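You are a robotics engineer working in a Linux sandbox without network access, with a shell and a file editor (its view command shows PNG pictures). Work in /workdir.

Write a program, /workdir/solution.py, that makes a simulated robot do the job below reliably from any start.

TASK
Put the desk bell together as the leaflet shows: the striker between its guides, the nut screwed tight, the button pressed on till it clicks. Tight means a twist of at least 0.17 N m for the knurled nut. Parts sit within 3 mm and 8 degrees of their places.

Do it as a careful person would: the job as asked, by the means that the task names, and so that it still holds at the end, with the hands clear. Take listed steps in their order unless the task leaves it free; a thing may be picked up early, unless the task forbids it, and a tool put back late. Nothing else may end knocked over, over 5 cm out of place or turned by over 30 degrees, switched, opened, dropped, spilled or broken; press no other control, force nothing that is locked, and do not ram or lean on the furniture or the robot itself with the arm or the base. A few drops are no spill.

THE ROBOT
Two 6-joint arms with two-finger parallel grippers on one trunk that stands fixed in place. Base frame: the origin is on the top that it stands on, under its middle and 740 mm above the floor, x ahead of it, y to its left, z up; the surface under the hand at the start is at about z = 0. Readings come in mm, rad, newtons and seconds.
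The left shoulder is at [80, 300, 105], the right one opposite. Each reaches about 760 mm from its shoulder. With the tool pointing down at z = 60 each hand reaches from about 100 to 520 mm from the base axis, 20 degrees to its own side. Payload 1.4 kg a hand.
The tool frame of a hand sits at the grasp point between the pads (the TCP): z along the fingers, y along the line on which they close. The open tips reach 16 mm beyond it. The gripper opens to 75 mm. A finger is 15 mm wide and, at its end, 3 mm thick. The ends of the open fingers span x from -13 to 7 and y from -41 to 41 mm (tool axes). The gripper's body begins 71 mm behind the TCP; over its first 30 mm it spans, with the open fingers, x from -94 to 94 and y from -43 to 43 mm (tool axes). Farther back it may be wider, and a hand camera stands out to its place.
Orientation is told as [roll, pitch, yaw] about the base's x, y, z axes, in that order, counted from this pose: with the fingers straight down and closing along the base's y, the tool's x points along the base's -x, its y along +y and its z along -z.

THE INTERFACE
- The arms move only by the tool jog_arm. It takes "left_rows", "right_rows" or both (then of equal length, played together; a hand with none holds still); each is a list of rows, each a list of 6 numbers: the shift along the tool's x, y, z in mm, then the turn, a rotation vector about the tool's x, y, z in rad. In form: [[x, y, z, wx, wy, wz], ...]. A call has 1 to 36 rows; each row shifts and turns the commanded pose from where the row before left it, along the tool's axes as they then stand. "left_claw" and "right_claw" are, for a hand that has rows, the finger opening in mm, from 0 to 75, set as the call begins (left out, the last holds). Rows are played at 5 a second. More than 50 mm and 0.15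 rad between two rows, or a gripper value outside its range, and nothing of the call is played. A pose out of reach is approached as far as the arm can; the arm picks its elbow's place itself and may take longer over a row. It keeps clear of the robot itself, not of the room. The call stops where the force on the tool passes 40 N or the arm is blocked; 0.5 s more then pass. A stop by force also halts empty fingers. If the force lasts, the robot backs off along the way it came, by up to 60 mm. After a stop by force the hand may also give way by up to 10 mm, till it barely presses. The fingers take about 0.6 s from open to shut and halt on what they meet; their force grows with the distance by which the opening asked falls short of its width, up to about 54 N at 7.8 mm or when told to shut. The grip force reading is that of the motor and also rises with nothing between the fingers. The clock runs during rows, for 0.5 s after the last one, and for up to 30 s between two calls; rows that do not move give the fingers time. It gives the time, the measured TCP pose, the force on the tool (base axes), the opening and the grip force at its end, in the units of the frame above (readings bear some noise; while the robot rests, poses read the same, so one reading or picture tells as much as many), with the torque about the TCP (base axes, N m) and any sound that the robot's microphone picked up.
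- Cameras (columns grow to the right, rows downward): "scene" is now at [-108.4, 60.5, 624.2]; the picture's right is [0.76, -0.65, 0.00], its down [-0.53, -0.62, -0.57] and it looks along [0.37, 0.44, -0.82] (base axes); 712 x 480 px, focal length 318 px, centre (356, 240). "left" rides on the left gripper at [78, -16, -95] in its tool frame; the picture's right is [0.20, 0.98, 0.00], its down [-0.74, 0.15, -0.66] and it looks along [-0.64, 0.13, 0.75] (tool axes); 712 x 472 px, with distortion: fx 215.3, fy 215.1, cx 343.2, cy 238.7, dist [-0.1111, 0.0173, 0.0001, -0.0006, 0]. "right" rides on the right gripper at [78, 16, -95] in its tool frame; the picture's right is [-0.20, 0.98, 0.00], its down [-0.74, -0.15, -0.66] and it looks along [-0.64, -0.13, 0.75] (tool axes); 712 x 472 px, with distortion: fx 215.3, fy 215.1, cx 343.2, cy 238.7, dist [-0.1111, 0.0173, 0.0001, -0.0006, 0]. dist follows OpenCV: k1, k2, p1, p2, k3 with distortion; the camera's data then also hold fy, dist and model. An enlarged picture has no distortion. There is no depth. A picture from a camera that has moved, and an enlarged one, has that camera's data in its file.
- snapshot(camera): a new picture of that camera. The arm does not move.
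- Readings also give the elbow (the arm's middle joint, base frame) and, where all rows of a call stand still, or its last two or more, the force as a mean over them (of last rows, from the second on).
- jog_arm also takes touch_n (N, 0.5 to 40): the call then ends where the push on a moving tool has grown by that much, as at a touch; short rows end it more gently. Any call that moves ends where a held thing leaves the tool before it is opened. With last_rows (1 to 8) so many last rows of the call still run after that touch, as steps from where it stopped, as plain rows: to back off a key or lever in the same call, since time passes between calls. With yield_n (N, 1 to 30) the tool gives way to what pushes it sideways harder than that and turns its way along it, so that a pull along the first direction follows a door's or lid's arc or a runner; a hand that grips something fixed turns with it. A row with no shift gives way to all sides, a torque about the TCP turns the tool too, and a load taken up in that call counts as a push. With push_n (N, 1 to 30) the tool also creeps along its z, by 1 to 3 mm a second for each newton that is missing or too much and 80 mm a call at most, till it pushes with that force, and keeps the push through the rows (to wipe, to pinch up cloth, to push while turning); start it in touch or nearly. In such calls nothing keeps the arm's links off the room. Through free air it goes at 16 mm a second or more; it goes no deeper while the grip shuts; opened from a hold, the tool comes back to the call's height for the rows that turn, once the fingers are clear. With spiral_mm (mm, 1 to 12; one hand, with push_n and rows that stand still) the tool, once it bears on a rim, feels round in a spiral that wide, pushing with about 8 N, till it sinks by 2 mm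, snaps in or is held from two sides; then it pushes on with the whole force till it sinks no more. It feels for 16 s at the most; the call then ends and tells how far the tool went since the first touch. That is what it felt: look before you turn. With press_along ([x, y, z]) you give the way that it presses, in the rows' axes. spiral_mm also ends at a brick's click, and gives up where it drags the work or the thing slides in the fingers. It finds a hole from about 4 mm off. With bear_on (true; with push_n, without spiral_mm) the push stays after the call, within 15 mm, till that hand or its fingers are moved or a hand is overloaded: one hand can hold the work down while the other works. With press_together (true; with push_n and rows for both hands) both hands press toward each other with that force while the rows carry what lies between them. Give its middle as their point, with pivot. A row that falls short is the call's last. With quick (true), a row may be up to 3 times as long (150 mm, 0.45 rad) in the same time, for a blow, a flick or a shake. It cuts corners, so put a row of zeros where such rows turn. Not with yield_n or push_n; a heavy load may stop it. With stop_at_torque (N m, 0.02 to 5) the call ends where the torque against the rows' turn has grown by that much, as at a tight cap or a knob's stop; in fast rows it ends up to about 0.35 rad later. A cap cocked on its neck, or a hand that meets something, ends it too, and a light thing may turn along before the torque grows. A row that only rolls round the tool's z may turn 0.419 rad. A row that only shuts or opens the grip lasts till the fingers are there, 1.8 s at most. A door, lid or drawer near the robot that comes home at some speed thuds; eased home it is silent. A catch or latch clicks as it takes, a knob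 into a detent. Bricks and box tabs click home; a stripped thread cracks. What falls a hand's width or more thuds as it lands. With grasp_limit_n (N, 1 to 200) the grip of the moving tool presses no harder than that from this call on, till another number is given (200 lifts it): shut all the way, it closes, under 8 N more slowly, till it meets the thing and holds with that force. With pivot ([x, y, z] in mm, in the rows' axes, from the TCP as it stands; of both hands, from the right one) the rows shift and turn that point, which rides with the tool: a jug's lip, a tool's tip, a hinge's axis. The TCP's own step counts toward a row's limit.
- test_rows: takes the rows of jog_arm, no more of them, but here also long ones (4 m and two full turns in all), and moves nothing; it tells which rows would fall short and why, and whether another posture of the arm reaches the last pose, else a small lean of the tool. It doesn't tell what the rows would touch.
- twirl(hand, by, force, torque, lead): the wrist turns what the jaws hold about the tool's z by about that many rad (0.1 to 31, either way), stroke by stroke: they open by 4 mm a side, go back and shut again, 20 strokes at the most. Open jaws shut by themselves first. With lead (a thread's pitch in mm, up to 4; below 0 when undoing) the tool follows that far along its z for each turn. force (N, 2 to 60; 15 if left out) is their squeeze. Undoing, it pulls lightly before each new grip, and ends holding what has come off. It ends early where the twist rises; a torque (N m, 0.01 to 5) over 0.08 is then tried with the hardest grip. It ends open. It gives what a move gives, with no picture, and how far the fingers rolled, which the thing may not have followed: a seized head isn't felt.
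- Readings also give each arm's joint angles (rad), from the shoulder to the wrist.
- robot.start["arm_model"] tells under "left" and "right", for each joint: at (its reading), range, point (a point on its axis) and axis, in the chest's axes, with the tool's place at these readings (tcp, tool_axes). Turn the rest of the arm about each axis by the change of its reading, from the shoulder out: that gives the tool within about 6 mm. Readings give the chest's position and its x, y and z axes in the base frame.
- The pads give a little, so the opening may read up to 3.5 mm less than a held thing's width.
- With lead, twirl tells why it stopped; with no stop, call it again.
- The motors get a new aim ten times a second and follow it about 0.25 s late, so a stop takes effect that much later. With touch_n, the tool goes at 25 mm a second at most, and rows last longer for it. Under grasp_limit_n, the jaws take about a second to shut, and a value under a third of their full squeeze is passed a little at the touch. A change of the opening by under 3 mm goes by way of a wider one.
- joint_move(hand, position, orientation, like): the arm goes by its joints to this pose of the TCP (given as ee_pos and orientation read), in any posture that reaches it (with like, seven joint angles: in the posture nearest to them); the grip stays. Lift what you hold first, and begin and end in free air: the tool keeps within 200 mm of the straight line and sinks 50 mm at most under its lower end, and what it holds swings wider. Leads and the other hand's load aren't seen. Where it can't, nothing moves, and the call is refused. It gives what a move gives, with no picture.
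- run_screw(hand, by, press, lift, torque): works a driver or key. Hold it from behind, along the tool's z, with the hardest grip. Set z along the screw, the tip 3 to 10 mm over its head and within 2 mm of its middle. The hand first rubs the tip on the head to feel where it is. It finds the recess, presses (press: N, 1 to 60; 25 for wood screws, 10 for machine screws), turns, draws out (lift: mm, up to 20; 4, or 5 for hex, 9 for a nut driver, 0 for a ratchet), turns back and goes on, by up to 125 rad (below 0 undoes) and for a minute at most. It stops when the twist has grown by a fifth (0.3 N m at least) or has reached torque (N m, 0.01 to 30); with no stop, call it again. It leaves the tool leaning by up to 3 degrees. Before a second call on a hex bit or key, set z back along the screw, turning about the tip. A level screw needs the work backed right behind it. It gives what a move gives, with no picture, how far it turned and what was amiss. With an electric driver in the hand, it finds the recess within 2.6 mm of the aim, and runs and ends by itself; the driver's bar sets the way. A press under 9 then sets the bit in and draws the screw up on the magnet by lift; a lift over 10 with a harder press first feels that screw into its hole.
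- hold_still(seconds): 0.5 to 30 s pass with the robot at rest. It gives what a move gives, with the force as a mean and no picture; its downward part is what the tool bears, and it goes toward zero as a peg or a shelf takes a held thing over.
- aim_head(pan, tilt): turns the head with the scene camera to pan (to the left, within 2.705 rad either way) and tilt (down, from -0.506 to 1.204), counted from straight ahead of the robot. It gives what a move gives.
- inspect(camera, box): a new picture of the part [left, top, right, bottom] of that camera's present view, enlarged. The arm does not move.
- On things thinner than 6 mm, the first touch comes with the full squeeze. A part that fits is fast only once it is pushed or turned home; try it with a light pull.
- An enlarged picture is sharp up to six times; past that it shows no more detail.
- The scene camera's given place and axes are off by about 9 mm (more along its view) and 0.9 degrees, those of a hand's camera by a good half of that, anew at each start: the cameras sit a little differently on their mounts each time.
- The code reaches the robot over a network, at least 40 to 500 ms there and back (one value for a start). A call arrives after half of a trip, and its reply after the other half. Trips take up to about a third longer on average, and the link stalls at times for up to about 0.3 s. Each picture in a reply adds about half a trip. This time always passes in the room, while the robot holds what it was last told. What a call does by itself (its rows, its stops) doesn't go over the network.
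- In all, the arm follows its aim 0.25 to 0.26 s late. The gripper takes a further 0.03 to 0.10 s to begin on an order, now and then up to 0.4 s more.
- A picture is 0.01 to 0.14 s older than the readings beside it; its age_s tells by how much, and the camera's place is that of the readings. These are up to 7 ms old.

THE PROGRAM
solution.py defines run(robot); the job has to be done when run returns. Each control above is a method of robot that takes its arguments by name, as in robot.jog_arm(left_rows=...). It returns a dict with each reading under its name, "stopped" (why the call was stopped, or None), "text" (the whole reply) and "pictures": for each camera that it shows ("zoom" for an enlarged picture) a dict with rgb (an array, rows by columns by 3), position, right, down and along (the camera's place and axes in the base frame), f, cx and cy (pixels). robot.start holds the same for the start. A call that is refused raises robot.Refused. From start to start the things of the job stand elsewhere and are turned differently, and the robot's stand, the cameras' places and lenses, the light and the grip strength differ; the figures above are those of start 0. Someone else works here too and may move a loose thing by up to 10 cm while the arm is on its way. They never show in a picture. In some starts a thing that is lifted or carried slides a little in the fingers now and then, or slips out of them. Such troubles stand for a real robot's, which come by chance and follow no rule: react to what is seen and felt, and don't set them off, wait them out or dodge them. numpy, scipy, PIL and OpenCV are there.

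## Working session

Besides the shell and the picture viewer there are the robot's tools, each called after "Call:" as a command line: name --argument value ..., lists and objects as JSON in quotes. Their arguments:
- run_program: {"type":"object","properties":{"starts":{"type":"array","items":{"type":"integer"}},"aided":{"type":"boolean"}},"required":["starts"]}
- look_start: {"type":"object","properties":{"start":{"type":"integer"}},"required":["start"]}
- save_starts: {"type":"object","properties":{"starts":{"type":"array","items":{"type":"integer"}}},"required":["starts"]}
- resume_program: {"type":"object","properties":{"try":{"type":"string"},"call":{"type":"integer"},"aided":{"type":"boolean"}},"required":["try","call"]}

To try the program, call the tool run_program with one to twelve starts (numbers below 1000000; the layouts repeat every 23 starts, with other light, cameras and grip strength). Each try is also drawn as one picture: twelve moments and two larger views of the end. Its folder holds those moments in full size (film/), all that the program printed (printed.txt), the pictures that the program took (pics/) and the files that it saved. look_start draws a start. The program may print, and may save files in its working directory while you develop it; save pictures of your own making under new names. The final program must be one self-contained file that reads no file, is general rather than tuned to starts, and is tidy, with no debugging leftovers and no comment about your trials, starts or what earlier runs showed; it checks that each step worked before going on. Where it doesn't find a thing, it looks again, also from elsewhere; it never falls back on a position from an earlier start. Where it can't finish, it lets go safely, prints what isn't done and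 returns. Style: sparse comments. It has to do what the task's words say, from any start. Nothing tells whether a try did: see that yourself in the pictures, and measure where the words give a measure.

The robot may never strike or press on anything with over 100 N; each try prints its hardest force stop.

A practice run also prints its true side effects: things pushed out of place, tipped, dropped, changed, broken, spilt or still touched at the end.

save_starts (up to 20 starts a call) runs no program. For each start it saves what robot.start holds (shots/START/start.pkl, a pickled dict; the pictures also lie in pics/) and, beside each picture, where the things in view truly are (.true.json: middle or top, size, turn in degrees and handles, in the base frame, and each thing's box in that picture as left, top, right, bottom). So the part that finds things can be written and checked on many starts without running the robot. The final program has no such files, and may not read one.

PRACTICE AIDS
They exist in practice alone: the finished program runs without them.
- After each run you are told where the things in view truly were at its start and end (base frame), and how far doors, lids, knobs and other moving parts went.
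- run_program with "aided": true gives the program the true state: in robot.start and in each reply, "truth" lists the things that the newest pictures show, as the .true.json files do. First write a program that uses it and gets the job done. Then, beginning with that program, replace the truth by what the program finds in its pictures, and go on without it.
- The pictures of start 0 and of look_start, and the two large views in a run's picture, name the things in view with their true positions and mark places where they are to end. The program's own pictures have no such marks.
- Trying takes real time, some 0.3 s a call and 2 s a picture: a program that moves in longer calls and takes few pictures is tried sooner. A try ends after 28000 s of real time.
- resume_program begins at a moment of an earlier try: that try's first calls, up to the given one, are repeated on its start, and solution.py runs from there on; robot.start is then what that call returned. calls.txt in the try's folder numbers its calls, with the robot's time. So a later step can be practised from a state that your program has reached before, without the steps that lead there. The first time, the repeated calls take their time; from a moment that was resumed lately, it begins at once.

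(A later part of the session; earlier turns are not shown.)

```bash
cd /workdir && cat src/f_eye.py src/g_scout.py
```

```text
def corners(part, margin):
    x1 = 24 if part is STRIKER else part.radius
    ring = np.array([(np.cos(a), np.sin(a), 0) for a in np.arange(8) * PI / 4]) * (x1 + margin)
    return np.r_[ring, ring * (0.5 if part is FOOT else 1) + UP * (part.height + margin / 2)]


class Eye:
    """Close looks with the hand's camera: at a part where it stands, at the bell, at what the hand holds."""

    def __init__(self, robot):
        self.robot, self.arm = robot, Arm(robot)
        self.body, self.chain, self.room = self.arm.body, self.arm.chain, Room(self.arm)
        self.places, self.built = self.room.places, {}
        self.unsure, self.bias, self.taken = set(), np.zeros(3), {}
        self.gauged, self.done = False, []
        self.grip, self.looks, self.clear = None, 0, 0.0
        self.yaws, self.votes = np.arange(360) * PI / 180, np.zeros(360)

    @property
    def held(self):
        return self.grip and self.grip.part

    @property
    def hold(self):
        return self.grip.pose

    def load(self):
        """Points round what the hand holds, in the tool's frame."""
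        return apply(self.hold, np.r_[corners(self.held, 0), [np.zeros(3)]]) if self.held else np.zeros((0, 3))

    def spread(self, opening):
        if not self.held and abs(opening - self.arm.width) > 1.5:
            self.arm.grip(opening, 2)

    def travel(self, T):
        if self.arm.adrift:
            self.arm.rest()
        if not self.arm.follow(self.room.way(T, self.load())) and np.linalg.norm((self.arm.tool - T)[:3, 3]) > 8:
            raise Again('the arm was stopped on its way')

    def in_the_way(self):
        tool = inv(self.body.mount)
        return [(fingers(self.arm.width), tool)] + ([(self.held.solids, tool @ self.hold)] if self.held else [])

    def stack(self, without=None):
        """The bell so far; its loose parts lie off its axis and give no edges."""
        solids = list(FOOT.solids)
        for part, height in self.built.items():
            if part is not without:
                solids += [tube(NUT.radius, 9.6, 5.13, height)] if part is NUT else [Screen(s, height) for s in part.solids]
        return solids

    def on_bell(self, height, yaw=0.0):
        return self.places[FOOT] @ upright(UP * height, yaw)

    def gauge_fingers(self):
        T = inv(self.body.mount)
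        view = self.arm.picture(apply(T, [(x, y, z) for x, z in ((0, 28), (15, -40), (-35, -15)) for y in (-60, 60)]))
        solids = fingers(self.arm.width, -0.15)
        T, share = view.find(solids, at_depths(T, TIP, np.arange(0.9, 1.1, 0.015)), 12, lean=0.006, spin=0.006, reaches=(10, 6, 4, 3, 2, 2))
        self.note('fingers', view, [(solids, T)], share, (inv(T) @ inv(self.body.seat))[:3, 3])
        if share > 0.45:
            self.body.seat = inv(T)
        return share > 0.45

    def frame(self, part, doubt):
        points = corners(part, doubt + 4)
        if part is FOOT and PLUNGER in self.built:
            points = np.r_[points, corners(BUTTON, doubt + 4) + UP * BUTTON.seat]
        points = apply(inv(self.arm.camera) @ self.places[part], points)
        if self.held:
            points = np.r_[points, apply(inv(self.body.mount) @ self.hold, corners(self.held, 4))]
        return self.arm.picture(points)

    def sight(self, part, doubt=3.0, view=None):
        """Looks for a part within doubt mm of where it should be, and corrects its place and the arm's model."""
        view, arm, body = view or self.frame(part, doubt), self.arm, self.body
        W, hiding, first = self.places[part], self.in_the_way(), not body.sightings
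        T = inv(arm.camera) @ W
        spread = 0.01 + 0.6 * doubt / np.linalg.norm(T[:3, 3]) + 0.08 * first
        scales = 1 + 0.022 * np.arange(-round(spread / 0.022), round(spread / 0.022) + 1)
        turns = (0,) if part is not STRIKER or doubt < 5 else (-0.2, -0.1, 0, 0.1, 0.2)
        guesses = [G for a in turns for G in at_depths(T @ upright(yaw=a), part.middle, scales)]
        solids = self.stack() if part is FOOT else part.showing
        lean = 0.1 if first else 0.02 if part in (FOOT, PLUNGER) else 0.004
        T, share = view.find(solids, guesses, doubt, hiding, lean=lean, spin=0.1 if part is STRIKER else 1e-3,
                             reaches=(12, 8, 5, 3, 2, 2) if first else (6, 4, 3, 2, 2))
        point = POST_TOP * UP if part is FOOT else part.middle * UP
        seen = apply(T, point)
        ok = share > 0.4
        if ok:
            facts = arm.q, arm.aim, seen, point[2], 0.003 if part is FOOT else 0.008, T[:3, 2] if part is FOOT else None
            ok = body.thing is part and body.learn(*facts)
            if not ok:
                body.expect(part, np.r_[apply(arm.camera, seen)[:2], W[2, 3] if part is not FOOT else 0], 50, 0.2)
                ok = body.learn(*facts)
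        if ok:
            self.places[part] = upright(body.x[27:], yaw_of(arm.camera @ T) if part is STRIKER else yaw_of(W))
            if part in self.unsure:
                self.correct(part, (self.places[part] - W)[:3, 3] * [1, 1, 0])
            if part is FOOT and not self.built:
                self.vote(view, T, np.linalg.norm((self.places[part] - W)[:2, 3]) > 8)
        else:
            body.thing = None
        self.note(part.name, view, [(solids + ([GUIDES] if part is FOOT else []), T @ upright(yaw=yaw_of(self.places[part]) - yaw_of(arm.camera @ T)), hiding)], share, ok,
                  self.places[part][:3, 3], np.degrees(yaw_of(self.places[part])), 'moved', (self.places[part] - W)[:3, 3], 'sur', getattr(body, 'surprise', 0),
                  'scale', np.linalg.norm(apply(inv(arm.camera), self.places[part][:3, 3] + point)) / np.linalg.norm(seen))
        return ok

    def correct(self, part, shift):
        """What was seen only from afar is off in the same way as this part was."""
        self.unsure.remove(part)
        self.bias += shift
        for other in self.unsure & set(self.places):
            self.places[other] = shifted(self.places[other], shift)
        if self.room.leaflet is not None:
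            self.room.leaflet = shifted(self.room.leaflet, shift)

    def vote(self, view, T, anew):
        """Adds this picture's evidence for the guides' direction."""
        T = T @ upright(yaw=-yaw_of(self.arm.camera @ T))
        votes = view.score(GUIDES.P, GUIDES.D, np.array([T @ upright(yaw=a) for a in self.yaws]), 1)
        self.votes = self.votes * (not anew) + votes - np.median(votes)
        k = self.votes.argmax()
        a, b, c = self.votes[[k - 1, k, (k + 1) % 360]]
        self.places[FOOT] = upright(self.places[FOOT][:3, 3], self.yaws[k] + 0.5 * (a - c) / (a - 2 * b + c) * PI / 180)

    def vantage(self, part, height, yaw, lean):
        """A tool pose with the fingertips that high from which the camera sees a part well, or None."""
        p, height = self.places[part][:3, 3], height + (max(self.held.tips, 0) + 10 if self.held else 0)
        R = (upright(yaw=self.chain.polar(p)[1] + PI + yaw) @ inv(in_hand(lean, 0)))[:3, :3]
        T = pose(R, np.r_[p[:2], height] - R @ TIP - 0.3 * (height - 50) * unit(R[:, 0] * [1, 1, 0]))
        for out in (0, 25, 50):
            links = self.room.raised(T, 0, out)
            if links is not None and self.room.free(links, [part], self.load()):
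                return self.chain.fk(links)

    def between_pads(self, hold):
        """The nearest pose that the shut pads leave to a part."""
        point, axis = apply(hold, self.grip.point), hold[:3, 2]
        return shifted(turned(hold, np.cross(axis, unit(axis * [1, 0, 1])), point), [0, -point[1], 0])

    def fit_in_hand(self, view, wide):
        """The held part's pose in a picture and the share of its outline seen; a wide fit allows for its having slid and swung."""
        part, tool, point = self.held, inv(self.body.mount), self.grip.point
        hiding, holds = self.in_the_way()[:1], [self.hold, self.between_pads(self.hold)]
        if FOOT in self.places:
            hiding.append((self.stack(), inv(self.arm.camera) @ self.places[FOOT]))
        guesses = [G for H in holds for G in at_depths(tool @ H, point, (0.98, 1, 1.02))]
        if wide:
            guesses += [tool @ shifted(turned(holds[1], [0, a, 0], apply(holds[1], point)), [x, 0, z])
                        for a in np.arange(-4, 5) * 0.13 for x in (-5, 0, 5) for z in (-10, -5, 0, 5, 10)]
        freedom = dict(hiding=hiding, lean=0.02 + 0.06 * wide, spin=0.05 if part is STRIKER else 1e-3)
        fits = [view.refine(part.solids, T, **freedom) for T in view.seek(part.solids, guesses, 2.5 + wide, hiding, 3 + 5 * wide)]
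        fits += [view.refine(part.solids, tool @ H, reaches=(3, 2, 2), **freedom) for H in holds]
        fits = [fit for fit in fits if abs(apply(self.body.mount @ fit[0], point)[1]) < 1.3] or [(tool @ self.hold, 0.0)]
        if part is STRIKER:
            for T in (max(fits, key=lambda fit: fit[1])[0], tool @ self.hold):
                turns = np.array([T @ turned(np.eye(4), a * UP, point) for a in np.arange(-15, 16) * 0.02])
                scores = view.score(*outline(part.solids, inv(T)[:3, 3]), turns, 3)
                fits.append(view.refine(part.solids, turns[scores.argmax()], **freedom))
        was = apply(tool @ self.hold, point)
        return max(fits, key=lambda fit: fit[1] - 0.008 * min(np.linalg.norm(apply(fit[0], point) - was), 10))

    def look_in_hand(self, view=None, wide=False):
        """Corrects the held part's pose in the hand, looking closer and wider where it seems to have slid."""
        part, tool, point, own = self.held, inv(self.body.mount), self.grip.point, view is None
        view = view or self.arm.picture(apply(tool @ self.hold, corners(part, 18 if wide else 6.5)))
        T, share = self.fit_in_hand(view, wide)
        D = inv(tool @ self.hold) @ T
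        was, now = apply(tool @ self.hold, point), apply(T, point)
        scale = np.linalg.norm(was) / np.linalg.norm(now)
        self.note('held ' + part.name + ' wide' * wide, view, [(part.solids, T, self.in_the_way()[:1])], share, 'd', apply(D, point) - point, np.degrees(rotvec(D[:3, :3])), 'y', apply(self.body.mount @ T, point)[1], 'scale', scale)
        slid = np.linalg.norm(now * scale - was) > 0.8 or np.linalg.norm(rotvec(D[:3, :3])) > 0.035
        if not wide and (share < max(0.45, 0.78 * self.clear) or slid and not own):
            return self.look_in_hand(wide=own)
        if share < 0.35:
            return False
        self.looks, self.clear = 1 if slid else min(self.looks + 1, 3), max(self.clear, share)
        self.grip.pose = self.body.mount @ at_depths(T, point, [scale ** (self.looks / (self.looks + 1)) if not wide else 1])[0]
        return True

    def look_on_bell(self, part, view, heights):
        """How high a part sits on the post and how it is turned against the guides; None where it isn't seen there."""
        F = inv(self.arm.camera) @ self.places[FOOT]
        hiding = self.in_the_way() + [(self.stack(part), F)]
        T, share = view.find(part.solids, [F @ upright(UP * z) for z in heights], 1.5, hiding, lean=0.02, spin=0.05 if part is STRIKER else 1e-3)
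        eye, mark = inv(F)[:3, 3], part.middle * UP if part is not STRIKER else 4 * UP
        ray = apply(inv(F) @ T, mark) - eye
        nearest = eye - ray * (eye[:2] @ ray[:2]) / (ray[:2] @ ray[:2])
        self.note('on bell ' + part.name, view, [(part.solids, T, hiding)], share, nearest - mark, (inv(F) @ T)[:3, 3], np.degrees(rotvec((inv(F) @ T)[:3, :3])))
        if share > 0.35 and np.linalg.norm(nearest[:2]) < 2:
            return nearest[2] - mark[2], yaw_of(inv(F) @ T)


def grounded(C, T, point, height):
    """The upright pose of a thing seen at T from the camera at C, put where its point is that high."""
    eye, W = C[:3, 3], upright(yaw=yaw_of(C @ T))
    ray = apply(C @ T, point) - eye
    return shifted(W, eye + ray * (height - eye[2]) / ray[2] - apply(W, point))


class Scout(Eye):
    """Finds things on the table: with the head's camera first, then with the hand's."""

    def station(self, azimuth, radius, yaw=0.0):
        """A tool pose high over the table, leaning outward."""
        out = np.array([np.cos(azimuth), np.sin(azimuth), 0])
        return pose(rot(0.3 * np.cross(out, UP)) @ rot(UP * (azimuth + yaw)) @ DOWN, np.r_[self.chain.base, 200] + radius * out)

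    def head_picture(self):
        self.arm.take(self.robot.aim_head(pan=0.55, tilt=0.95))
        return self.robot.snapshot(camera='scene')['pictures']['scene']

    def find_leaflet(self, picture):
        view, C = View(picture), camera_pose(picture)
        spots = np.array([(x, y, 0.0) for x in range(0, 900, 18) for y in range(-550, 900, 18) if 280 < np.hypot(x, y) < 950])
        poses, found = np.tile(np.eye(4), (len(spots), 1, 1)), []
        poses[:, :3, 3] = spots
        for turn in np.arange(-3.1, 0, 0.05):
            poses[:, :3, :3] = Rot.from_rotvec(np.outer(np.arctan2(spots[:, 1], spots[:, 0]) + turn, UP)).as_matrix()
            seen = inv(C) @ poses
            scores = view.score(LEAFLET[0].P, LEAFLET[0].D, seen, 3)
            found += [(scores[i], seen[i]) for i in np.argsort(-scores)[:2]]
        T, share = view.find(LEAFLET, [T for _, T in sorted(found, key=lambda c: -c[0])[:16]], 0, lean=0.015, spin=0.05)
        self.note('leaflet', view, [(LEAFLET, T)], share, grounded(C, T, LEAFLET_EDGE, 0)[:2, 3])
        if share > 0.45:
            self.room.leaflet = shifted(grounded(C, T, LEAFLET_EDGE, 0), self.bias)

    def hidden(self, eye, p):
        return self.room.to_leaflet(np.linspace(eye, p, 60)).min() < 0

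    def tiles(self, camera, lens, C, step, zoom, far):
        """Enlarged pictures of the table within the arm's reach, each with the points of a grid that it is taken for."""
        grid = np.array([(x, y, 0.0) for x in range(-130, 650, step) for y in range(-420, 460, step) if np.hypot(x, y) < 660])
        grid[:, :2] += self.chain.base
        X, size = apply(inv(C), grid), np.array(lens['rgb'].shape[1::-1])
        u, distance = through(lens, X), np.linalg.norm(X, axis=1)
        half = step / 2 + max(15, min(part.radius for part in self.missing()))
        box = np.array([(x, y, z) for x in (-half, half) for y in (-half, half) for z in (0, 55)])
        keep = (distance < far) & (X[:, 2] > 0.5 * distance) & ((u > 0) & (u < size)).all(1)
        keep &= [not all(self.hidden(C[:3, 3], p + corner) for corner in box[::2]) for p in grid]
        grid, tile = grid[keep], (u[keep] * zoom / size).astype(int) @ [1, 100]
        for points in (grid[tile == k] for k in np.unique(tile)):
            yield self.arm.picture(apply(inv(C), (points[:, None] + box).reshape(-1, 3)), camera, lens), points

    def spot(self, part, view, C, points, span):
        """Places near these points where the picture shows the part's outline and colour, as (share, part, pose)."""
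        solids = self.stack() if part is FOOT else [SOCKET] + part.showing if part is PLUNGER else part.solids
        back, level = inv(C), part.rest + part.middle[2]
        guesses = [back @ upright(p + UP * part.rest) for p in points]
        for T in view.seek(solids[:1] if part is STRIKER else solids, guesses, span, best=5, k=2, least=0.08):
            T = back @ grounded(C, T, part.middle, level)
            if part is STRIKER:
                yaws = np.arange(48) * PI / 24
                hammer = outline(solids[1:], inv(T)[:3, 3])
                scores = view.score(*hammer, np.array([T @ upright(rot(a * UP) @ HAMMER - HAMMER) for a in yaws]), 2)
                T = T @ upright(yaw=yaws[scores.argmax()])
            T, share = view.refine(solids, T, lean=0.02, spin=0.1 if part is STRIKER else 1e-3, reaches=(4, 3, 2, 2))
            W, u = grounded(C, T, part.middle, level), view.draw(solids, T)[1]
            whole = len(u) > 0.9 * len(outline(solids, inv(T)[:3, 3])[0])
            size = np.linalg.norm((W - C)[:3, 3]) / np.linalg.norm(T[:3, 3])
            if share > 0.55 and whole and abs(size - 0.98) < 0.08 and has_colour(part, *view.colours(u)) and not self.hidden(C[:3, 3], W[:3, 3]):
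                yield share, part, W

    def scan(self, camera, lens, C, step, zoom, far, bias):
        """Enters the missing parts that this camera sees."""
        found = []
        for view, points in self.tiles(camera, lens, C, step, zoom, far) if self.missing() else ():
            found += [match for part in self.missing() for match in self.spot(part, view, C, points, 0.7 * step)]
        for share, part, W in sorted(found, key=lambda c: -c[0]):
            W = shifted(W, bias)
            if part not in self.places and all(np.linalg.norm((W - V)[:2, 3]) > other.radius + part.radius for other, V in self.places.items()):
                self.places[part] = W
                self.unsure.add(part)
                self.note('found', None, None, camera, part.name, share, W[:3, 3], np.degrees(yaw_of(W)))

    def missing(self):
        return [part for part in [FOOT] + ORDER if part not in self.places and part not in self.built and part is not self.held]

    def search_with_head(self):
        if self.room.leaflet is None:
            self.find_leaflet(self.head_picture())
        for azimuth, radius in ((-self.arm.links[0], 230), (1.75, 230), (1.75, 340)):
            self.travel(self.station(azimuth, radius))
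        picture = self.head_picture()
        self.find_leaflet(picture)
        self.scan('scene', picture, camera_pose(picture), 70, 7, 1200, self.bias)

    def search_with_hand(self, wanted):
        for azimuth, yaw in ((-0.2, 1.57), (0.6, 1.57), (-1.2, 1.57), (1.2, -1.57), (0.0, -1.57), (-0.7, 0.0), (0.4, 0.0)):
            if all(part in self.places for part in wanted):
                break
            T = self.station(azimuth, 200, yaw)
            self.spread(5)
            if self.room.free(self.chain.solve(T), load=self.load()):
                self.travel(T)
                self.scan('left', self.arm.lens, self.arm.camera, 40, 4, 420, np.zeros(3))

    def locate(self, part):
        if part not in self.places and self.body.sightings:
            self.scan('left', self.arm.lens, self.arm.camera, 40, 4, 330, np.zeros(3))
        if part not in self.places:
            self.search_with_head()
            self.search_with_hand([part])
        if part not in self.places:
            raise Failed(f'the {part.name} is not to be found')
```

```bash
cd /workdir && cat src/h_job.py
```

```text
CIRCUIT = ((125, 0, 0.2), (95, 0.9, 0), (90, 1.7, 0), (100, 1.3, 0.4), (90, 0, -0.15), (95, -1.0, 0.35), (88, -1.6, 0))
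GLANCES = [(95, yaw, lean) for lean in (0.1, -0.2, 0.4, -0.5) for yaw in (0, 1.3, -1.3)]


class Job(Scout):
    def attempt(self, step, *args):
        try:
            step(*args)
        except Again as why:
            self.why = why
            self.note('AGAIN', None, None, why)
            self.back_off()
            return False
        return True

    def persist(self, step, *args):
        if not any(self.attempt(step, *args) for _ in range(8)):
            raise Failed(self.why)

    def back_off(self):
        arm = self.arm
        if self.held and arm.width < self.grip.width - 4:
            self.note('lost', None, None, self.held.name, arm.width, arm.tool[:3, 3])
            self.grip = None
        if arm.adrift:
            arm.rest()
        low = apply(arm.tool, [TIP, *self.load()])[:, 2].min()
        links = self.room.raised(arm.tool, min(85 - low, 45))
        if low < 80 and links is not None:
            arm.follow(arm.swing(arm.links, links, 60))

    def move(self, T, speed=50, free=True):
        if not self.arm.line(T, speed, free=free) and np.linalg.norm((self.arm.tool - T)[:3, 3]) > 5:
            raise Again('the arm was stopped')

    def confirm(self, part, doubt, view=None):
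        """Sights a part; the step is begun anew where it has been moved."""
        was = self.places[part]
        if not (self.sight(part, doubt, view) or self.sight(part, doubt + 15)):
            self.places.pop(part)
            raise Again(f'the {part.name} is not where it was')
        if np.linalg.norm((self.places[part] - was)[:2, 3]) > doubt + 8:
            raise Again(f'the {part.name} has moved')

    def visit(self, part, vantages):
        """Looks at a part from the first of these vantages that the arm can take."""
        self.locate(part)
        self.spread(min(75, 2 * part.radius + 16))
        poses = (self.vantage(part, *vantage) for vantage in vantages)
        T = next((T for T in poses if T is not None), None)
        if T is None:
            raise Again(f'the hand can not get over the {part.name}')
        self.travel(T)
        self.gauged = self.gauged or self.gauge_fingers()
        self.confirm(part, 35 if part in self.unsure else 10)

    def calibrate(self):
        """Learns the arm's errors from the foot, seen from several sides."""
        seen = sum(self.attempt(self.visit, FOOT, [vantage]) for vantage in CIRCUIT)
        for vantage in CIRCUIT:
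            seen += seen < 5 and self.attempt(self.visit, FOOT, [vantage])
        self.note('body', None, None, seen, self.body.x[:27] * 1000)
        if seen < 3 or not self.gauged:
            raise Failed('the hand could not be measured against the foot')

    def meeting(self, part):
        """The height on the bell at which a part first meets it."""
        return PLUNGER.seat + PLUNGER.height if part is BUTTON else POST_TOP

    def bell_stance(self, grip):
        part = grip.part
        rise = self.meeting(part) + 12 - part.entry - part.seat
        return grip.fits and self.room.stance(self.on_bell(part.seat), grip.level, rise, part is not STRIKER, 1.4, [FOOT, part])

    def table_stance(self, W, grip):
        on_bell = np.linalg.norm((W - self.places[FOOT])[:2, 3]) < 10
        return self.room.stance(W, grip, 28, grip.part is not STRIKER, skip=[grip.part, FOOT] if on_bell else [grip.part])

    def choose(self, options, then):
        """The best grip and tool pose on a standing part among those that also have the stance that `then` gives."""
        best = None
        for grip in options:
            if best and grip.cost > best[0]:
                break
            W = self.places[grip.part]
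            put = self.room.stances(W, grip, 28, grip.part is not STRIKER) and then(grip)
            take = put and self.table_stance(W, grip)
            if take and (not best or grip.cost + take[0] + put[0] < best[0]):
                best = grip.cost + take[0] + put[0], grip, take[1]
        return best and best[1:]

    def free_spots(self, part):
        """Clear places within the patch of table that things have stood on, those best for the arm first."""
        stood = {**{other: W[:3, 3] for other, W in self.places.items()}, **self.taken}
        patch = cv2.convexHull(np.float32([np.zeros(2), self.chain.base] + [p[:2] for p in stood.values()]))
        spots = np.array([np.r_[self.chain.base + r * np.array([np.cos(a), np.sin(a)]), 0]
                          for r in range(150, 430, 20) for a in np.arange(-1.5, 1.3, 0.08)])
        gaps = [self.room.to_leaflet(spots) - 40]
        gaps += [np.linalg.norm((spots - W[:3, 3])[:, :2], axis=1) - other.radius for other, W in self.places.items() if other is not part]
        if WASHER in stood and PLUNGER in stood:
            gaps.append(to_segment(spots, stood[WASHER], stood[PLUNGER]) - 40)
        found = [(abs(self.chain.polar(p)[0] - 270) + 3 * max(80 - gap, 0), p) for p, gap in zip(spots, np.min(gaps, 0))
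                 if gap > 30 + part.radius and cv2.pointPolygonTest(patch, (p[0], p[1]), False) > 0]
        return [p for _, p in sorted(found, key=lambda c: c[0])]

    def halts(self, part):
        """Poses on the table from which a part could be taken to the bell."""
        wanted = list(itertools.islice(filter(self.bell_stance, grips(part)), 4))
        for spot in self.free_spots(part)[:30:5]:
            options = []
            for yaw in np.arange(18) * PI / 9 if part is STRIKER else [0]:
                S = upright(spot, yaw)
                options += [(g.cost + stance[0], yaw) for g in wanted for stance in [self.table_stance(S, g)] if stance]
            for yaw in dict.fromkeys(yaw for _, yaw in sorted(options)):
                yield upright(spot, yaw)

    def ferry(self, part):
        """Moves a part that no grip can take straight to the bell."""
        options = [g for g in grips(part) if self.room.stances(self.places[part], g, 28, part is not STRIKER)]
        for S in self.halts(part) if options else ():
            plan = self.choose(options, lambda g: self.table_stance(S, g.level))
            if plan:
                self.pick(part, *plan)
                self.set_down(S)
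                return True

    def set_down(self, S):
        part, stance = self.held, self.table_stance(S, self.grip)
        if not stance:
            raise Again(f'the {part.name} can not be set down there')
        S = stance[1] @ self.hold
        self.travel(backed(S @ inv(self.hold), S, 25))
        self.check_hold()
        self.move(backed(S @ inv(self.hold), S, 4), 30)
        self.arm.sink(self.hold[:3, 3], min(apply(self.arm.tool, TIP)[2], apply(self.arm.tool, self.load())[:, 2].min() - S[2, 3]) + 1.5)
        W = self.arm.tool @ self.hold
        self.let_go()
        self.places[part] = upright([*W[:2, 3], S[2, 3]], yaw_of(W))
        self.move(backed(self.arm.tool, S, part.height + 12))

    def reach_round(self, grip):
        """Lowers the open fingers round a standing part until they are lined up with it."""
        arm, part, point = self.arm, grip.part, apply(grip.pose, grip.point)
        for rise in (min(part.height - grip.point[2] + 10, 22), -0.3):
            self.move(backed(self.places[part] @ inv(grip.pose), self.places[part], rise))
            self.confirm(part, 3)
        for _ in range(3):
            miss = apply(self.places[part], grip.point) - apply(arm.tool, point)
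            across = arm.tool[:3, 1] @ (miss * [1, 1, 0])
            self.note('miss', None, None, miss, across)
            if not -(0.8 if grip.thin else 1.5) < miss[2] < 3.5:
                arm.sink(point, -miss[2] + 0.5 * np.sign(-miss[2]))
            elif abs(across) > 1.2 or np.linalg.norm(miss[:2]) > 2.5:
                arm.centre(point, apply(arm.tool, point) + miss * [1, 1, 0], 0.8)
            else:
                break
            self.confirm(part, 3)

    def pick(self, part, grip, T):
        arm = self.arm
        self.note('grip', None, None, part.name, grip.tilt, grip.width, grip.level is not grip, self.chain.rough(T))
        W = self.places[part] = T @ grip.pose
        self.spread(grip.opening)
        self.travel(backed(T, W, 28))
        self.confirm(part, 6)
        self.reach_round(grip)
        self.note('before', None, None, (inv(grip.pose) @ inv(arm.tool) @ self.places[part])[:3, 3])
        arm.grip(0, 6, grasp_limit_n=part.squeeze)
        self.note('shut', None, None, arm.width, arm.reply['left_gripper_force'])
        if abs(arm.width + 1 - grip.width) > 3:
            arm.grip(grip.opening)
            raise Again(f'the fingers missed the {part.name}')
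        self.taken.setdefault(part, self.places[part][:3, 3])
        grip.pose, grip.level = inv(arm.tool) @ self.places.pop(part), grip
        self.grip, self.looks, self.clear, self.body.thing = grip, 0, 0.0, None
        if part is PLUNGER:
            grip.pose, self.looks = self.between_pads(grip.pose), 3
        else:
            self.look_in_hand()
        self.move(backed(arm.tool, W, 26), 40)
        self.check_hold()

    def check_hold(self, view=None):
        if self.arm.width < self.grip.width - 4 or not self.look_in_hand(view):
            raise Again(f'the {self.held.name} is not held as it was')

    def let_go(self):
        self.arm.grip(self.grip.width + 10, 2)
        self.grip = None

    def look_at_work(self, doubt=2):
        """Gives the held part's pose in the bell's frame."""
        view = self.frame(FOOT, doubt)
        self.check_hold(view)
        self.confirm(FOOT, doubt, view)
        return inv(self.places[FOOT]) @ self.arm.tool @ self.hold

    def over(self, height, turn):
        return self.on_bell(height, turn) @ inv(self.hold)

    def thread(self, part, turn):
        """Lines the held part up with the post and lowers it until it has entered."""
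        arm, meet = self.arm, self.meeting(part) - part.entry
        for _ in range(4):
            self.move(self.over(meet + 5, turn), 25)
            for _ in range(5):
                self.look_at_work()
                point, target = apply(self.hold, UP * part.entry), apply(self.places[FOOT], UP * self.meeting(part))
                miss = arm.aside(point, target)
                self.note('aside', None, None, miss, 'gap', (apply(arm.tool, point) - target)[2], 'lean', np.degrees((arm.tool @ self.hold)[:2, 2]))
                if np.linalg.norm(miss) < 0.55 or lean_of(arm.tool @ self.hold) > 0.1:
                    break
                gap = (apply(arm.tool, point) - target)[2]
                if gap < 1.5:
                    arm.sink(point, gap - 4)
                arm.centre(point, target, 0.35, self.over(meet, turn)[:3, :3] if part is STRIKER else None)
                self.note('centred', None, None, arm.aside(point, target))
            if np.linalg.norm(miss) >= 0.55:
                continue
            arm.sink(point, (apply(arm.tool, point) - target)[2] + (9 if part is PLUNGER else 6))
            self.body.touched(0.3)
            P = self.look_at_work()
            self.note('entered', None, None, apply(P, UP * part.entry) - UP * self.meeting(part), arm.reply['left_wrist_force'])
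            if apply(P, UP * part.entry)[2] < self.meeting(part) - (4.5 if part is PLUNGER else 2.2) or part is BUTTON:
                return
            if part is PLUNGER:
                eye = apply(inv(self.places[FOOT]), arm.camera[:3, 3])
                deeper = np.clip((eye[2] - POST_TOP + 0.3) / (eye[2] - P[2, 3]), 0.96, 1.04)
                self.grip.pose = self.body.mount @ at_depths(inv(self.body.mount) @ self.hold, np.zeros(3), [deeper])[0]
        raise Again(f'the {part.name} did not go on')

    def put_on(self, part):
        arm = self.arm
        stance = self.bell_stance(self.grip)
        if not stance:
            for S in self.halts(part) if part is not PLUNGER else ():
                if self.table_stance(S, self.grip):
                    self.set_down(S)
                    break
            raise Again(f'the {part.name} has to be gripped anew')
        turn = yaw_of(inv(self.places[FOOT]) @ stance[1] @ self.hold)
        self.travel(self.over(max(self.meeting(part) - part.entry, POST_TOP) + 11, turn))
        self.look_at_work(8)
        arm.clicked = False
        self.thread(part, turn)
        if part is BUTTON:
            self.press((6, 11, 16))
        elif part is not NUT:
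            if part is STRIKER:
                self.move(self.over(part.seat + 10, turn), 30, False)
                P = self.look_at_work()
                self.note('yaw', None, None, np.degrees(yaw_of(P)), apply(P, [[0, 0, 0], HAMMER]))
            tips = apply(inv(self.hold), TIP)[2]
            self.move(self.over(max(part.seat - 0.5, POST_TOP + 2 - tips if part is PLUNGER else 0), turn), 30, False)
        self.body.touched(0.5)
        if not (part is BUTTON and arm.clicked):
            entry = apply(self.look_at_work(), UP * part.entry)
            self.note('seated', None, None, entry, part.seat + part.entry, arm.reply['left_wrist_force'])
            if entry[2] > min(part.seat + part.entry + 11, self.meeting(part) - 2) or np.linalg.norm(entry[:2]) > 5:
                raise Again(f'the {part.name} did not go down')
        self.let_go()
        self.built[part] = part.seat + 5 * (part is NUT)
        self.move(shifted(arm.tool, UP * max(10, self.meeting(part) + 8 - apply(arm.tool, TIP)[2])))

    def seat_of(self, part):
        """Height and turn of a part on the bell, or None."""
        view = self.frame(FOOT, 3)
        self.confirm(FOOT, 3, view)
        return self.look_on_bell(part, view, self.built[part] + np.array([-2, 0, 2, 4, 6]))

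    def check_seat(self, part):
        """Makes sure that a part is home; one that isn't is entered as waiting again."""
        seen = FOOT in self.places and self.seat_of(part)
        for vantage in CIRCUIT:
            if seen and self.home(part, *seen):
                return
            if self.attempt(self.visit, FOOT, [vantage]):
                before, seen = seen, self.seat_of(part)
                if before and seen and not self.home(part, *seen):
                    break
        del self.built[part]
        if seen:
            self.places[part] = self.on_bell(*seen)
        raise Again(f'the {part.name} does not sit right')

    def home(self, part, height, turn):
        return abs(height - self.built[part]) < (5 if part in (NUT, BUTTON) else 2.5) and (part is not STRIKER or abs(turn) < 0.14)

    def press(self, forces):
        """Presses down on the bell's axis, harder and harder, until it clicks."""
        arm = self.arm
        point, start = apply(self.places[FOOT], UP * BUTTON.seat), arm.links
        for force in forces:
            if not arm.clicked:
                arm.play(arm.bearing([start] * 3, point, [force - 2.5, force]))
                self.note('press', None, None, force, arm.reply['left_wrist_force'], apply(inv(self.places[FOOT]) @ arm.tool, TIP), arm.clicked)
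        arm.relax()

    def press_home(self):
        """Presses the button with the shut fingertips."""
        arm, top = self.arm, BUTTON.seat + BUTTON.height
        self.locate(FOOT)
        plans = ((in_hand(grip.tilt, 0), self.bell_stance(grip)) for grip in grips(BUTTON))
        tips, stance = next((plan for plan in plans if plan[1]), (None, None))
        if not stance:
            raise Failed('the button is out of reach')
        turn = yaw_of(inv(self.places[FOOT]) @ stance[1] @ tips)
        self.spread(3)
        self.travel(self.on_bell(top + 22, turn) @ inv(tips))
        self.confirm(FOOT, 8)
        self.move(self.on_bell(top + 9, turn) @ inv(tips), 30)
        self.confirm(FOOT, 3)
        arm.centre(tips[:3, 3], apply(self.places[FOOT], UP * top), 0.8)
        arm.sink(tips[:3, 3], (arm.tool @ tips)[2, 3] - top - 1)
        self.press((6, 11, 16, 20, 24))
        self.body.touched(0.5)
        self.move(shifted(arm.tool, UP * 15))
        if not arm.clicked:
            raise Again('the button did not click')

    def sweep(self):
        """The grip on the nut that gives the hand its longest stroke, with that stroke's middle and length."""
        arm, axis, best = self.arm, apply(self.places[FOOT], UP * NUT.seat), (-np.inf, None)
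        turns = self.chain.polar(axis)[1] + PI - yaw_of(self.places[FOOT]) + np.arange(15, -16, -1) * 0.2
        for grip in sorted((Grip(NUT, tilt) for tilt in TILTS), key=lambda grip: grip.cost):
            path = {turn: self.chain.rough(self.on_bell(NUT.seat + 1, turn) @ inv(grip.pose)) for turn in turns}
            free = [t for t, q in path.items() if arm.slack(q) > 0.03 and q[2] > 0.7 and self.room.gap(q, 38, [FOOT]) > 0]
            if len(free) > 2 and len(free) - 6 * grip.cost > best[0]:
                aims = arm.bearing([path[t] for t in free[:1] + free], axis, 24)
                free = [t for t, aim in zip(free, aims) if self.room.clearance(aim + self.body.x[:6], 38) > 5]
                for run in (list(run) for ok, run in itertools.groupby(turns, lambda t: t in free) if ok):
                    if len(run) > 2 and len(run) - 6 * grip.cost > best[0]:
                        best = len(run) - 6 * grip.cost, (grip, (run[0] + run[-1]) / 2, run[0] - run[-1])
        if not best[1]:
            raise Failed('the nut is out of reach')
        return best[1]

    def arc(self, T, angles):
        return [self.chain.solve(self.on_bell(0, a) @ inv(self.places[FOOT]) @ T) for a in angles]

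    def round_nut(self, grip, level, middle, turn):
        """Takes the open fingers round the nut to that turn from the middle of their sweep."""
        now = wrap(yaw_of(inv(self.places[FOOT]) @ self.arm.tool @ grip.pose) - middle)
        ease = 0.5 - 0.5 * np.cos(np.linspace(0, PI, int(abs(turn - now) / 0.09) + 4))
        self.arm.follow(self.arc(self.on_bell(level, middle + now) @ inv(grip.pose), (turn - now) * ease[1:]))

    def stroke(self, grip, level, angle):
        """Grips the nut and turns it, bearing on it so that the foot stays put. True once the twist is high."""
        arm, grasp, axis = self.arm, grip.pose[:3, 3], apply(self.places[FOOT], UP * level)
        miss = axis - apply(arm.tool, grasp)
        for _ in range(3):
            arm.centre(grasp, axis, 0.6)
            high = (apply(arm.tool, grasp) - axis)[2]
            if abs(high) < 1.5:
                break
            arm.sink(grasp, high)
        self.note('regrip', None, None, miss, axis - apply(arm.tool, grasp))
        if abs(arm.grip(0, 5, grasp_limit_n=200) + 1 - grip.width) > 3:
            arm.grip(38)
            raise Again('the fingers missed the nut')
        path = self.arc(arm.tool, np.r_[0, 0, np.arange(0, -angle - 0.01, -0.1)])
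        aims = arm.bearing(path, axis, np.r_[10, np.full(len(path) - 2, 18)])
        twists, rows, done, tight = [0], 2, True, False
        while aims and done and not tight:
            done, aims = arm.play(aims[:rows]), aims[rows:]
            twists.append(arm.reply['left_ft_torque'][2])
            tight = twists[-1] > 0.42 or min(twists[-3:]) > 0.32
            rows = 1 if twists[-1] > 0.19 else 3 if self.built[NUT] < NUT.seat + 1.5 else 9
        self.note('twists', None, None, twists, arm.reply['left_wrist_force'], arm.width)
        arm.relax()
        arm.grip(38, 2)
        self.body.touched(0.7)
        return tight

    def screw(self):
        arm, level = self.arm, NUT.seat + 1
        self.locate(FOOT)
        self.spread(38)
        grip, middle, angle = self.sweep()
        self.note('sweep', None, None, grip.tilt, angle)
        self.travel(self.on_bell(level + 22, middle) @ inv(grip.pose))
        self.confirm(FOOT, 8)
        self.move(self.on_bell(level + 1, middle) @ inv(grip.pose), 30)
        for _ in range(int(50 / angle) + 1):
            self.confirm(FOOT, 4)
            self.round_nut(grip, level, middle, angle / 2)
            seen = self.seat_of(NUT)
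            self.built[NUT] = seen[0] if seen else self.built[NUT]
            if self.stroke(grip, level, angle):
                break
            self.built[NUT] = max(NUT.seat - 0.5, self.built[NUT] - 0.2 * angle)
        else:
            raise Failed('the nut does not get tight')
        self.built[NUT] = NUT.seat - 0.5
        if grip.tilt:
            self.round_nut(grip, level, middle, 0)
        self.move(shifted(arm.tool, UP * 20))
        seen = self.seat_of(NUT)
        if not seen or seen[0] > NUT.seat + 2.5:
            raise Again('the nut is not down')

    def take(self, part):
        self.locate(part)
        if part in self.unsure:
            self.visit(part, GLANCES)
        self.spread(min(75, 2 * part.radius + 16))
        plan = self.choose(grips(part), self.bell_stance)
        if plan:
            return self.pick(part, *plan)
        if not self.ferry(part):
            raise Failed(f'the {part.name} is out of reach')
        raise Again(f'the {part.name} has to be gripped anew')

    def fit(self, part):
        if FOOT not in self.places or FOOT in self.unsure:
            self.visit(FOOT, GLANCES)
        if part not in self.built:
            if not self.held:
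                self.take(part)
            self.put_on(part)
        self.check_seat(part)
        self.done.append(part)

    def work(self):
        if not self.gauged:
            self.persist(self.search_with_head)
            self.calibrate()
            self.attempt(self.search_with_hand, ORDER)
        for part in ORDER[len(self.done):]:
            self.mark('before' + part.name)
            self.persist(self.fit, part)
            if part is NUT:
                self.persist(self.screw)
        if not self.arm.clicked:
            self.persist(self.press_home)

    def leave(self):
        """Sets down what the hand still holds and takes the hand clear."""
        if self.held:
            spots = [self.taken[self.held]] * (self.held.rest > 0) + self.free_spots(self.held)[:40:8]
            any(self.attempt(self.set_down, upright(spot, yaw_of(self.arm.tool @ self.hold))) for spot in spots)
        if not self.held:
            self.attempt(self.travel, self.station(self.chain.polar(self.arm.tool[:3, 3])[1], 230))
```

```bash
cd /workdir && cat src/z_dev.py src/t9.py summ.py tmp/ed.py tmp/rep.py ov.py; cat tmp/off.py; nproc; free -g
```

```text
import pickle, time, base64, zlib, traceback
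np.set_printoptions(precision=2, suppress=True, linewidth=200)
COUNT, LOG = [0], []
_print = print
def print(*a):
    with open('log.txt', 'a') as f: _print(*a, file=f)
    if str(a[0]).startswith(('DONE', 'FAILED', 'Error')): _print(*a)
class Counting:
    def __init__(self, robot, calls=0):
        self._r, self.calls, self.zooms, self.start, self.Refused = robot, calls, 0, robot.start, robot.Refused
    def __getattr__(self, name):
        f = getattr(self._r, name)
        def g(*a, **k):
            r = f(*a, **k)
            self.calls += 1
            if r.get('heard') or r.get('stopped'): print('%6.1f' % r.get('time', 0), 'SOUND/STOP', name, r.get('heard'), r.get('stopped'))
            if name in ('jog_arm', 'joint_move'):
                odd = [l for l in r['text'].split('\n') if l.strip() and not re.match(r'(time|left_|right_|chest|head pan|heard|left joints allow)', l)]
                if odd: print('%6.1f' % r.get('time', 0), 'TEXT', name, odd)
            if name == 'inspect':
                r['pictures']['zoom']['n'] = self.zooms
                self.zooms += 1
            return r
        return g
_init = View.__init__
def _vinit(self, pic):
    _init(self, pic); self.n = pic.get('n')
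View.__init__ = _vinit
def _note(self, tag, view, items, *facts):
    if view is not None:
        COUNT[0] += 1
        im = (255 * np.clip(view.rgb / 255. * 1.3, 0, 1) ** 0.7).astype(np.uint8)
        for it in items:
            P, u, n = view.draw(it[0], it[1], it[2] if len(it) > 2 else ())
            for x in u: im[int(round(x[1])), int(round(x[0]))] = (0, 255, 0)
        cv2.imwrite('o%03d_%s.jpg' % (COUNT[0], tag.replace(' ', '_')), im[..., ::-1], [cv2.IMWRITE_JPEG_QUALITY, 88])
        LOG.append(dict(id=COUNT[0], tag=tag, n=view.n, T=items[0][1] if items else None, camera=self.arm.camera, mount=self.body.mount, width=self.arm.width, hold=self.grip and self.hold,
                        held=self.held and self.held.name, places={p.name: W for p, W in self.places.items()}, built=[p.name for p in self.built], q=self.arm.q, aim=self.arm.aim))
        pickle.dump(LOG, open('fits.pkl', 'wb'))
        tag = '[%d] %s' % (COUNT[0], tag)
    print('%6.1f' % self.arm.reply['time'], tag, *[('%.3f' % f if isinstance(f, float) else str(f).replace('\n', '')) for f in facts])
Job.note = _note
BY = {p.name: p for p in [FOOT] + ORDER}
class _P(pickle.Pickler):
    def persistent_id(self, o):
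        if isinstance(o, Part): return o.name
        if isinstance(o, Counting): return 'ROBOT'
        if isinstance(o, np.ndarray) and o.ndim == 3 and o.dtype == np.uint8: return str(o.shape)
class _U(pickle.Unpickler):
    def persistent_load(self, k):
        return self.robot if k == 'ROBOT' else BY[k] if k in BY else np.zeros(eval(k), np.uint8)
    def find_class(self, m, n):
        return globals()[n] if n in ('Job', 'Arm', 'Body', 'Chain', 'Room', 'Grip', 'Again') else super().find_class(m, n)
def _mark(job, name):
    import io, sys, types
    mod = sys.modules.get(Job.__module__)
    if mod is None or getattr(mod, 'Job', None) is not Job:
        mod = types.ModuleType('sol'); sys.modules['sol'] = mod
        for c in (Job, Arm, Body, Chain, Room, Grip, Again): c.__module__ = 'sol'; setattr(mod, c.__name__, c)
    f = io.BytesIO(); _P(f).dump((job.robot.calls, job))
    open('cp_%s.txt' % name, 'w').write(base64.b64encode(zlib.compress(f.getvalue())).decode())
    print('checkpoint', name, 'after call', job.robot.calls)
Job.mark = _mark
def restore(robot, text):
    import io
    u = _U(io.BytesIO(zlib.decompress(base64.b64decode(text)))); u.robot = Counting(robot)
    u.robot.calls, job = u.load()
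    job.arm.__dict__.setdefault('stick', np.zeros((3, 6)))
    return job
def run(robot):
    job = restore(robot, CP) if 'CP' in globals() else Job(Counting(robot))
    try:
        job.work()
        print('DONE')
    except (Failed, robot.Refused) as why:
        print('FAILED', why)
    except Exception:
        print('Error', traceback.format_exc())
    job.leave()
import sys,glob,re
for d in sorted(glob.glob(f'runs/{sys.argv[1]}*'),key=lambda d:(d.split('_')[0],int(d.split('start')[1]))):
    if len(sys.argv)>2 and d.split('start')[1] not in sys.argv[2:]: continue
    print('=====',d)
    for l in open((glob.glob(d+'/log.txt')+[d+'/printed.txt'])[0]):
        l=l.rstrip()
        m=re.search(r'\d\] (?:held |on bell )?[a-z]+ (?:wide )?(0\.\d+)',l)
        if (re.search(r'AGAIN|SOUND|FAILED|DONE|lost|Error|Traceback|TEXT|press [12][^1]|False \[.*sur|wide|found left|not done',l) and 'snap None' not in l) or (m and float(m.group(1))<0.48): print(l[:130])
def sub(f,a,b,n=1):
    f='/workdir/src/'+f
    s=open(f).read(); assert s.count(a)>=1,(f,a); open(f,'w').write(s.replace(a,b,n))
import pickle, json, glob, numpy as np, sys, time, types
from PIL import Image
src=''.join(open(f).read() for f in sorted(glob.glob('src/[a-h]_*.py')))
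exec(src)
np.set_printoptions(precision=2, suppress=True, linewidth=200)
BY={p.name:p for p in [FOOT]+ORDER}
def zooms(run): return sorted(glob.glob(f'runs/{run}/pics/*zoom.png'))
def load_view(f):
    m=json.load(open(f[:-4]+'.json')); m['rgb']=np.array(Image.open(f).convert('RGB')); return View(m)
def mock(e,point=None):
    j=Job.__new__(Job)
    j.body=types.SimpleNamespace(mount=e['mount']); j.arm=types.SimpleNamespace(width=e['width'],camera=e['camera'])
    j.places={BY[k]:v for k,v in e['places'].items()}; j.built={BY[k]:BY[k].seat for k in e['built']}
    if e['held']:
        p=BY[e['held']]; hammer=p is STRIKER and e['width']<13
        j.grip=types.SimpleNamespace(part=p,pose=e['hold'],point=HAMMER*hammer+UP*((7.2 if hammer else p.tips)+3))
    else: j.grip=None
    return j
import sys,glob,cv2,numpy as np
from view import mont
run=sorted(glob.glob(f"runs/{sys.argv[1]}*"))[0]
ids=[]
for a in sys.argv[2:]:
    if '-' in a: x,y=a.split('-'); ids+=list(range(int(x),int(y)+1))
    else: ids.append(int(a))
fs=[glob.glob(f'{run}/o{i:03d}_*.jpg')[0] for i in ids]
n=len(fs); cols=1 if n==1 else 2 if n<=4 else 3 if n<=9 else 4
mont([cv2.imread(f)[...,::-1] for f in fs],'tmp/ov.png',cols,{1:1.5,2:1,3:0.8,4:0.62}[cols],[f.split('/')[-1] for f in fs])
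import pickle, json, glob, numpy as np, sys, time
src=''.join(open(f).read() for f in sorted(glob.glob('src/[a-h]_*.py')))
exec(src)
np.set_printoptions(precision=2, suppress=True, linewidth=200)
Job.note=lambda *a:None
class Fake:
    class Refused(Exception): pass
    def __init__(self,s): self.start=pickle.load(open(f'shots/{s}/start.pkl','rb')); self.tests=0
    def test_rows(self,**k): self.tests+=1; return {}
NAMES={'foot':FOOT,**{p.name:p for p in ORDER}}
def truth(s):
    T={}
    for s2 in (s,s+23,s+46):
        for f in glob.glob(f'shots/{s2}/pics/*.true.json'):
            for t in json.load(open(f))['things']: T[t['name'].split()[-1]]=t
    return T
def setup(s):
    job=Job(Fake(s)); T=truth(s)
    for n,t in T.items():
        c=np.array(t['centre'],float); yaw=np.radians(t['yaw'])
        if n in NAMES:
            p=NAMES[n]; W=upright([c[0],c[1],p.rest],yaw)
            if p is STRIKER: W=W@upright([-7.2,0,0])
            job.places[p]=W
        if n=='leaflet': job.room.leaflet=upright([c[0],c[1],0],yaw)
    return job
2
               total        used        free      shared  buff/cache   available
Mem:               3           0           3           0           0           3
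Swap:              0           0           0
```

```bash
cd /workdir && for s in 236 241 242 245 250 251; do echo "== $s"; grep -B4 -A6 "left the tool" runs/054_start$s/log.txt | cut -c1-170; done; grep -h "on bell" runs/054*/log.txt | awk '{k=$5; s=$6; if(!(k in mn)||s<mn[k])mn[k]=s; t[k]+=s; n[k]++} END{for(k in n) print k, n[k], mn[k], t[k]/n[k]}'
```

```text
== 236
 215.3 before [ 1.79 -0.54 -0.48]
 218.5 shut 57.500 16.400
 218.5 [70] held gong 0.768 d [-0.33  1.47 -0.39] [ 0.09  0.8  -0.  ] y 0.014 scale 0.998
 221.1 [71] held gong 0.746 d [-0.06 -0.01 -0.04] [-0.    0.29 -0.  ] y 0.005 scale 0.999
 223.8 SOUND/STOP jog_arm None stopped in row 9 (left hand): the held thing left the tool; the commanded pose is now the measured one
 223.8 TEXT jog_arm ['stopped in row 9 (left hand): the held thing left the tool; the commanded pose is now the measured one']
 224.6 AGAIN the arm was stopped on its way
 224.6 lost gong 26.300 [399.53 314.14 104.4 ]
 224.6 found left gong 0.694 [434.23 307.32  -0.  ] -0.000
 230.4 [72] gong 0.624 True [434.25 307.55  -0.02] -0.000 moved [ 0.02  0.24 -0.02] sur 0.567 scale 0.994
 230.4 grip gong 0 58 False [-0.02  0.62  1.45  1.08  1.57 -0.02]
 233.3 [73] gong 0.682 True [434.33 307.06  -0.03] 180.000 moved [ 0.08 -0.5  -0.01] sur 1.269 scale 0.998
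== 241
  99.0 before [-1.41 -0.64 -0.13]
 102.4 shut 17.100 17.100
 102.4 [16] held striker 0.803 d [0.19 0.25 0.39] [ 0.25  0.52 -0.31] y -0.102 scale 1.004
 105.3 [17] held striker 0.763 d [0.04 0.03 0.08] [-0.16  0.02 -0.09] y -0.079 scale 1.001
 108.2 SOUND/STOP jog_arm None stopped in row 9 (left hand): the held thing left the tool; the commanded pose is now the measured one
 108.2 TEXT jog_arm ['stopped in row 9 (left hand): the held thing left the tool; the commanded pose is now the measured one']
 109.1 AGAIN the arm was stopped on its way
 109.1 lost striker 0.000 [386.46 353.82  98.57]
 109.1 found left striker 0.684 [356.08 377.37  -0.  ] 31.259
 116.7 [18] striker 0.706 True [355.66 378.38   0.01] 32.307 moved [-0.43  1.01  0.01] sur 0.050 scale 1.002
 116.7 grip striker 0 11.000 False [-0.41  0.28  1.91  0.94  1.57  1.4 ]
 125.4 [19] striker 0.790 True [357.27 377.94  -0.02] 32.213 moved [ 1.61 -0.43 -0.03] sur 4.330 scale 1.006
== 242
 169.8 before [ 0.27 -1.18  1.98]
 173.1 shut 16.000 16.400
 173.1 [40] held spacer 0.816 d [-0.78  1.62  0.15] [-0.34 -0.2  -0.  ] y -0.186 scale 0.998
 176.0 [41] held spacer 0.795 d [-0.26 -0.03 -0.16] [ 0.09  0.02 -0.  ] y -0.182 scale 0.998
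 178.8 SOUND/STOP jog_arm None stopped in row 8 (left hand): the held thing left the tool; the commanded pose is now the measured one
 178.8 TEXT jog_arm ['stopped in row 8 (left hand): the held thing left the tool; the commanded pose is now the measured one']
 179.7 AGAIN the arm was stopped on its way
 179.7 lost spacer 0.000 [570.55 423.18 115.41]
 179.7 found left spacer 0.789 [621.4  363.89   0.  ] 0.002
 186.3 [42] spacer 0.765 True [622.85 362.95  -0.01] 0.002 moved [ 1.45 -0.93 -0.01] sur 0.082 scale 0.998
 186.3 grip spacer 0.500 16.880 False [-0.1   0.95  0.85  0.85  1.61  0.08]
 189.6 [43] spacer 0.819 True [622.9  363.02  -0.01] -168.748 moved [0.05 0.07 0.  ] sur 0.020 scale 1.000
== 245
 243.2 before [-1.81 -0.07 -1.31]
 246.4 shut 57.500 16.400
 246.4 [81] held gong 0.748 d [0.75 0.21 0.79] [0.24 1.03 0.  ] y -0.135 scale 1.008
 248.8 [82] held gong 0.805 d [0.3  0.03 0.45] [-0.07  0.24 -0.  ] y -0.104 scale 1.004
 251.3 SOUND/STOP jog_arm None stopped in row 8 (left hand): the held thing left the tool; the commanded pose is now the measured one
 251.3 TEXT jog_arm ['stopped in row 8 (left hand): the held thing left the tool; the commanded pose is now the measured one']
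 252.1 AGAIN the arm was stopped on its way
 252.1 lost gong 27.900 [212.67 160.27  97.69]
 252.1 found left gong 0.663 [164.63 133.28  -0.  ] -0.000
 257.3 [83] gong 0.580 True [164.66 132.77   0.02] -0.000 moved [ 0.03 -0.51  0.02] sur 0.558 scale 1.006
 257.3 grip gong 0 58 False [ 1.01 -0.02  2.29  0.87  1.57  0.02]
 260.0 [84] gong 0.702 True [164.52 133.33   0.08] 123.750 moved [-0.14  0.55  0.06] sur 3.769 scale 1.013
== 250
 259.2 before [ 0.72  0.43 -1.31]
 263.4 shut 57.500 16.600
 263.4 [69] held gong 0.769 d [-0.19 -0.32  0.5 ] [0.05 0.94 0.  ] y -0.084 scale 1.002
 266.7 [70] held gong 0.744 d [ 0.06 -0.01  0.11] [-0.05  0.35 -0.  ] y -0.058 scale 1.001
 269.8 SOUND/STOP jog_arm None stopped in row 9 (left hand): the held thing left the tool; the commanded pose is now the measured one
 269.8 TEXT jog_arm ['stopped in row 9 (left hand): the held thing left the tool; the commanded pose is now the measured one']
 270.8 AGAIN the arm was stopped on its way
 270.8 lost gong 24.800 [255.04  99.87  97.49]
 270.8 found left gong 0.664 [253.02  69.56  -0.  ] 0.000
 279.7 [71] gong 0.458 True [254.    70.02  -0.05] 0.000 moved [ 0.98  0.45 -0.05] sur 3.937 scale 0.985
 279.7 grip gong 0 58 False [ 0.95  0.32  1.89  0.93  1.57 -0.62]
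 284.3 [72] gong 0.588 True [253.15  69.62   0.01] 90.000 moved [-0.85 -0.39  0.06] sur 3.401 scale 1.006
== 251
 137.8 centred [-1.9   1.23]
 137.8 [23] held striker 0.761 d [-0.11  0.01 -0.09] [0.13 0.24 0.33] y -0.064 scale 0.999
 137.8 [24] foot 0.849 True [270.97 246.87   0.04] 135.258 moved [ 0.28 -0.06  0.01] sur 2.146 scale 1.000
 137.8 aside [-1.33  1.13] gap 4.633 lean [-0.61  0.57]
 145.0 SOUND/STOP jog_arm None stopped in row 4 (left hand): the held thing left the tool; the commanded pose is now the measured one
 145.0 TEXT jog_arm ['stopped in row 4 (left hand): the held thing left the tool; the commanded pose is now the measured one']
 147.2 centred [0.13 0.03]
 147.2 AGAIN the striker is not held as it was
 147.2 lost striker 0.000 [271.92 246.1   76.14]
 165.7 [25] leaflet 0.612 [490.29 169.91]
FAILED the striker is not to be found
spacer 11 0.707 0.791545
nut 99 0.696 0.803485
washer 11 0.699 0.790273
gong 11 0.582 0.788
plunger 11 0.711 0.780182
striker 11 0.638 0.744364
button 11 0.816 0.870727
```

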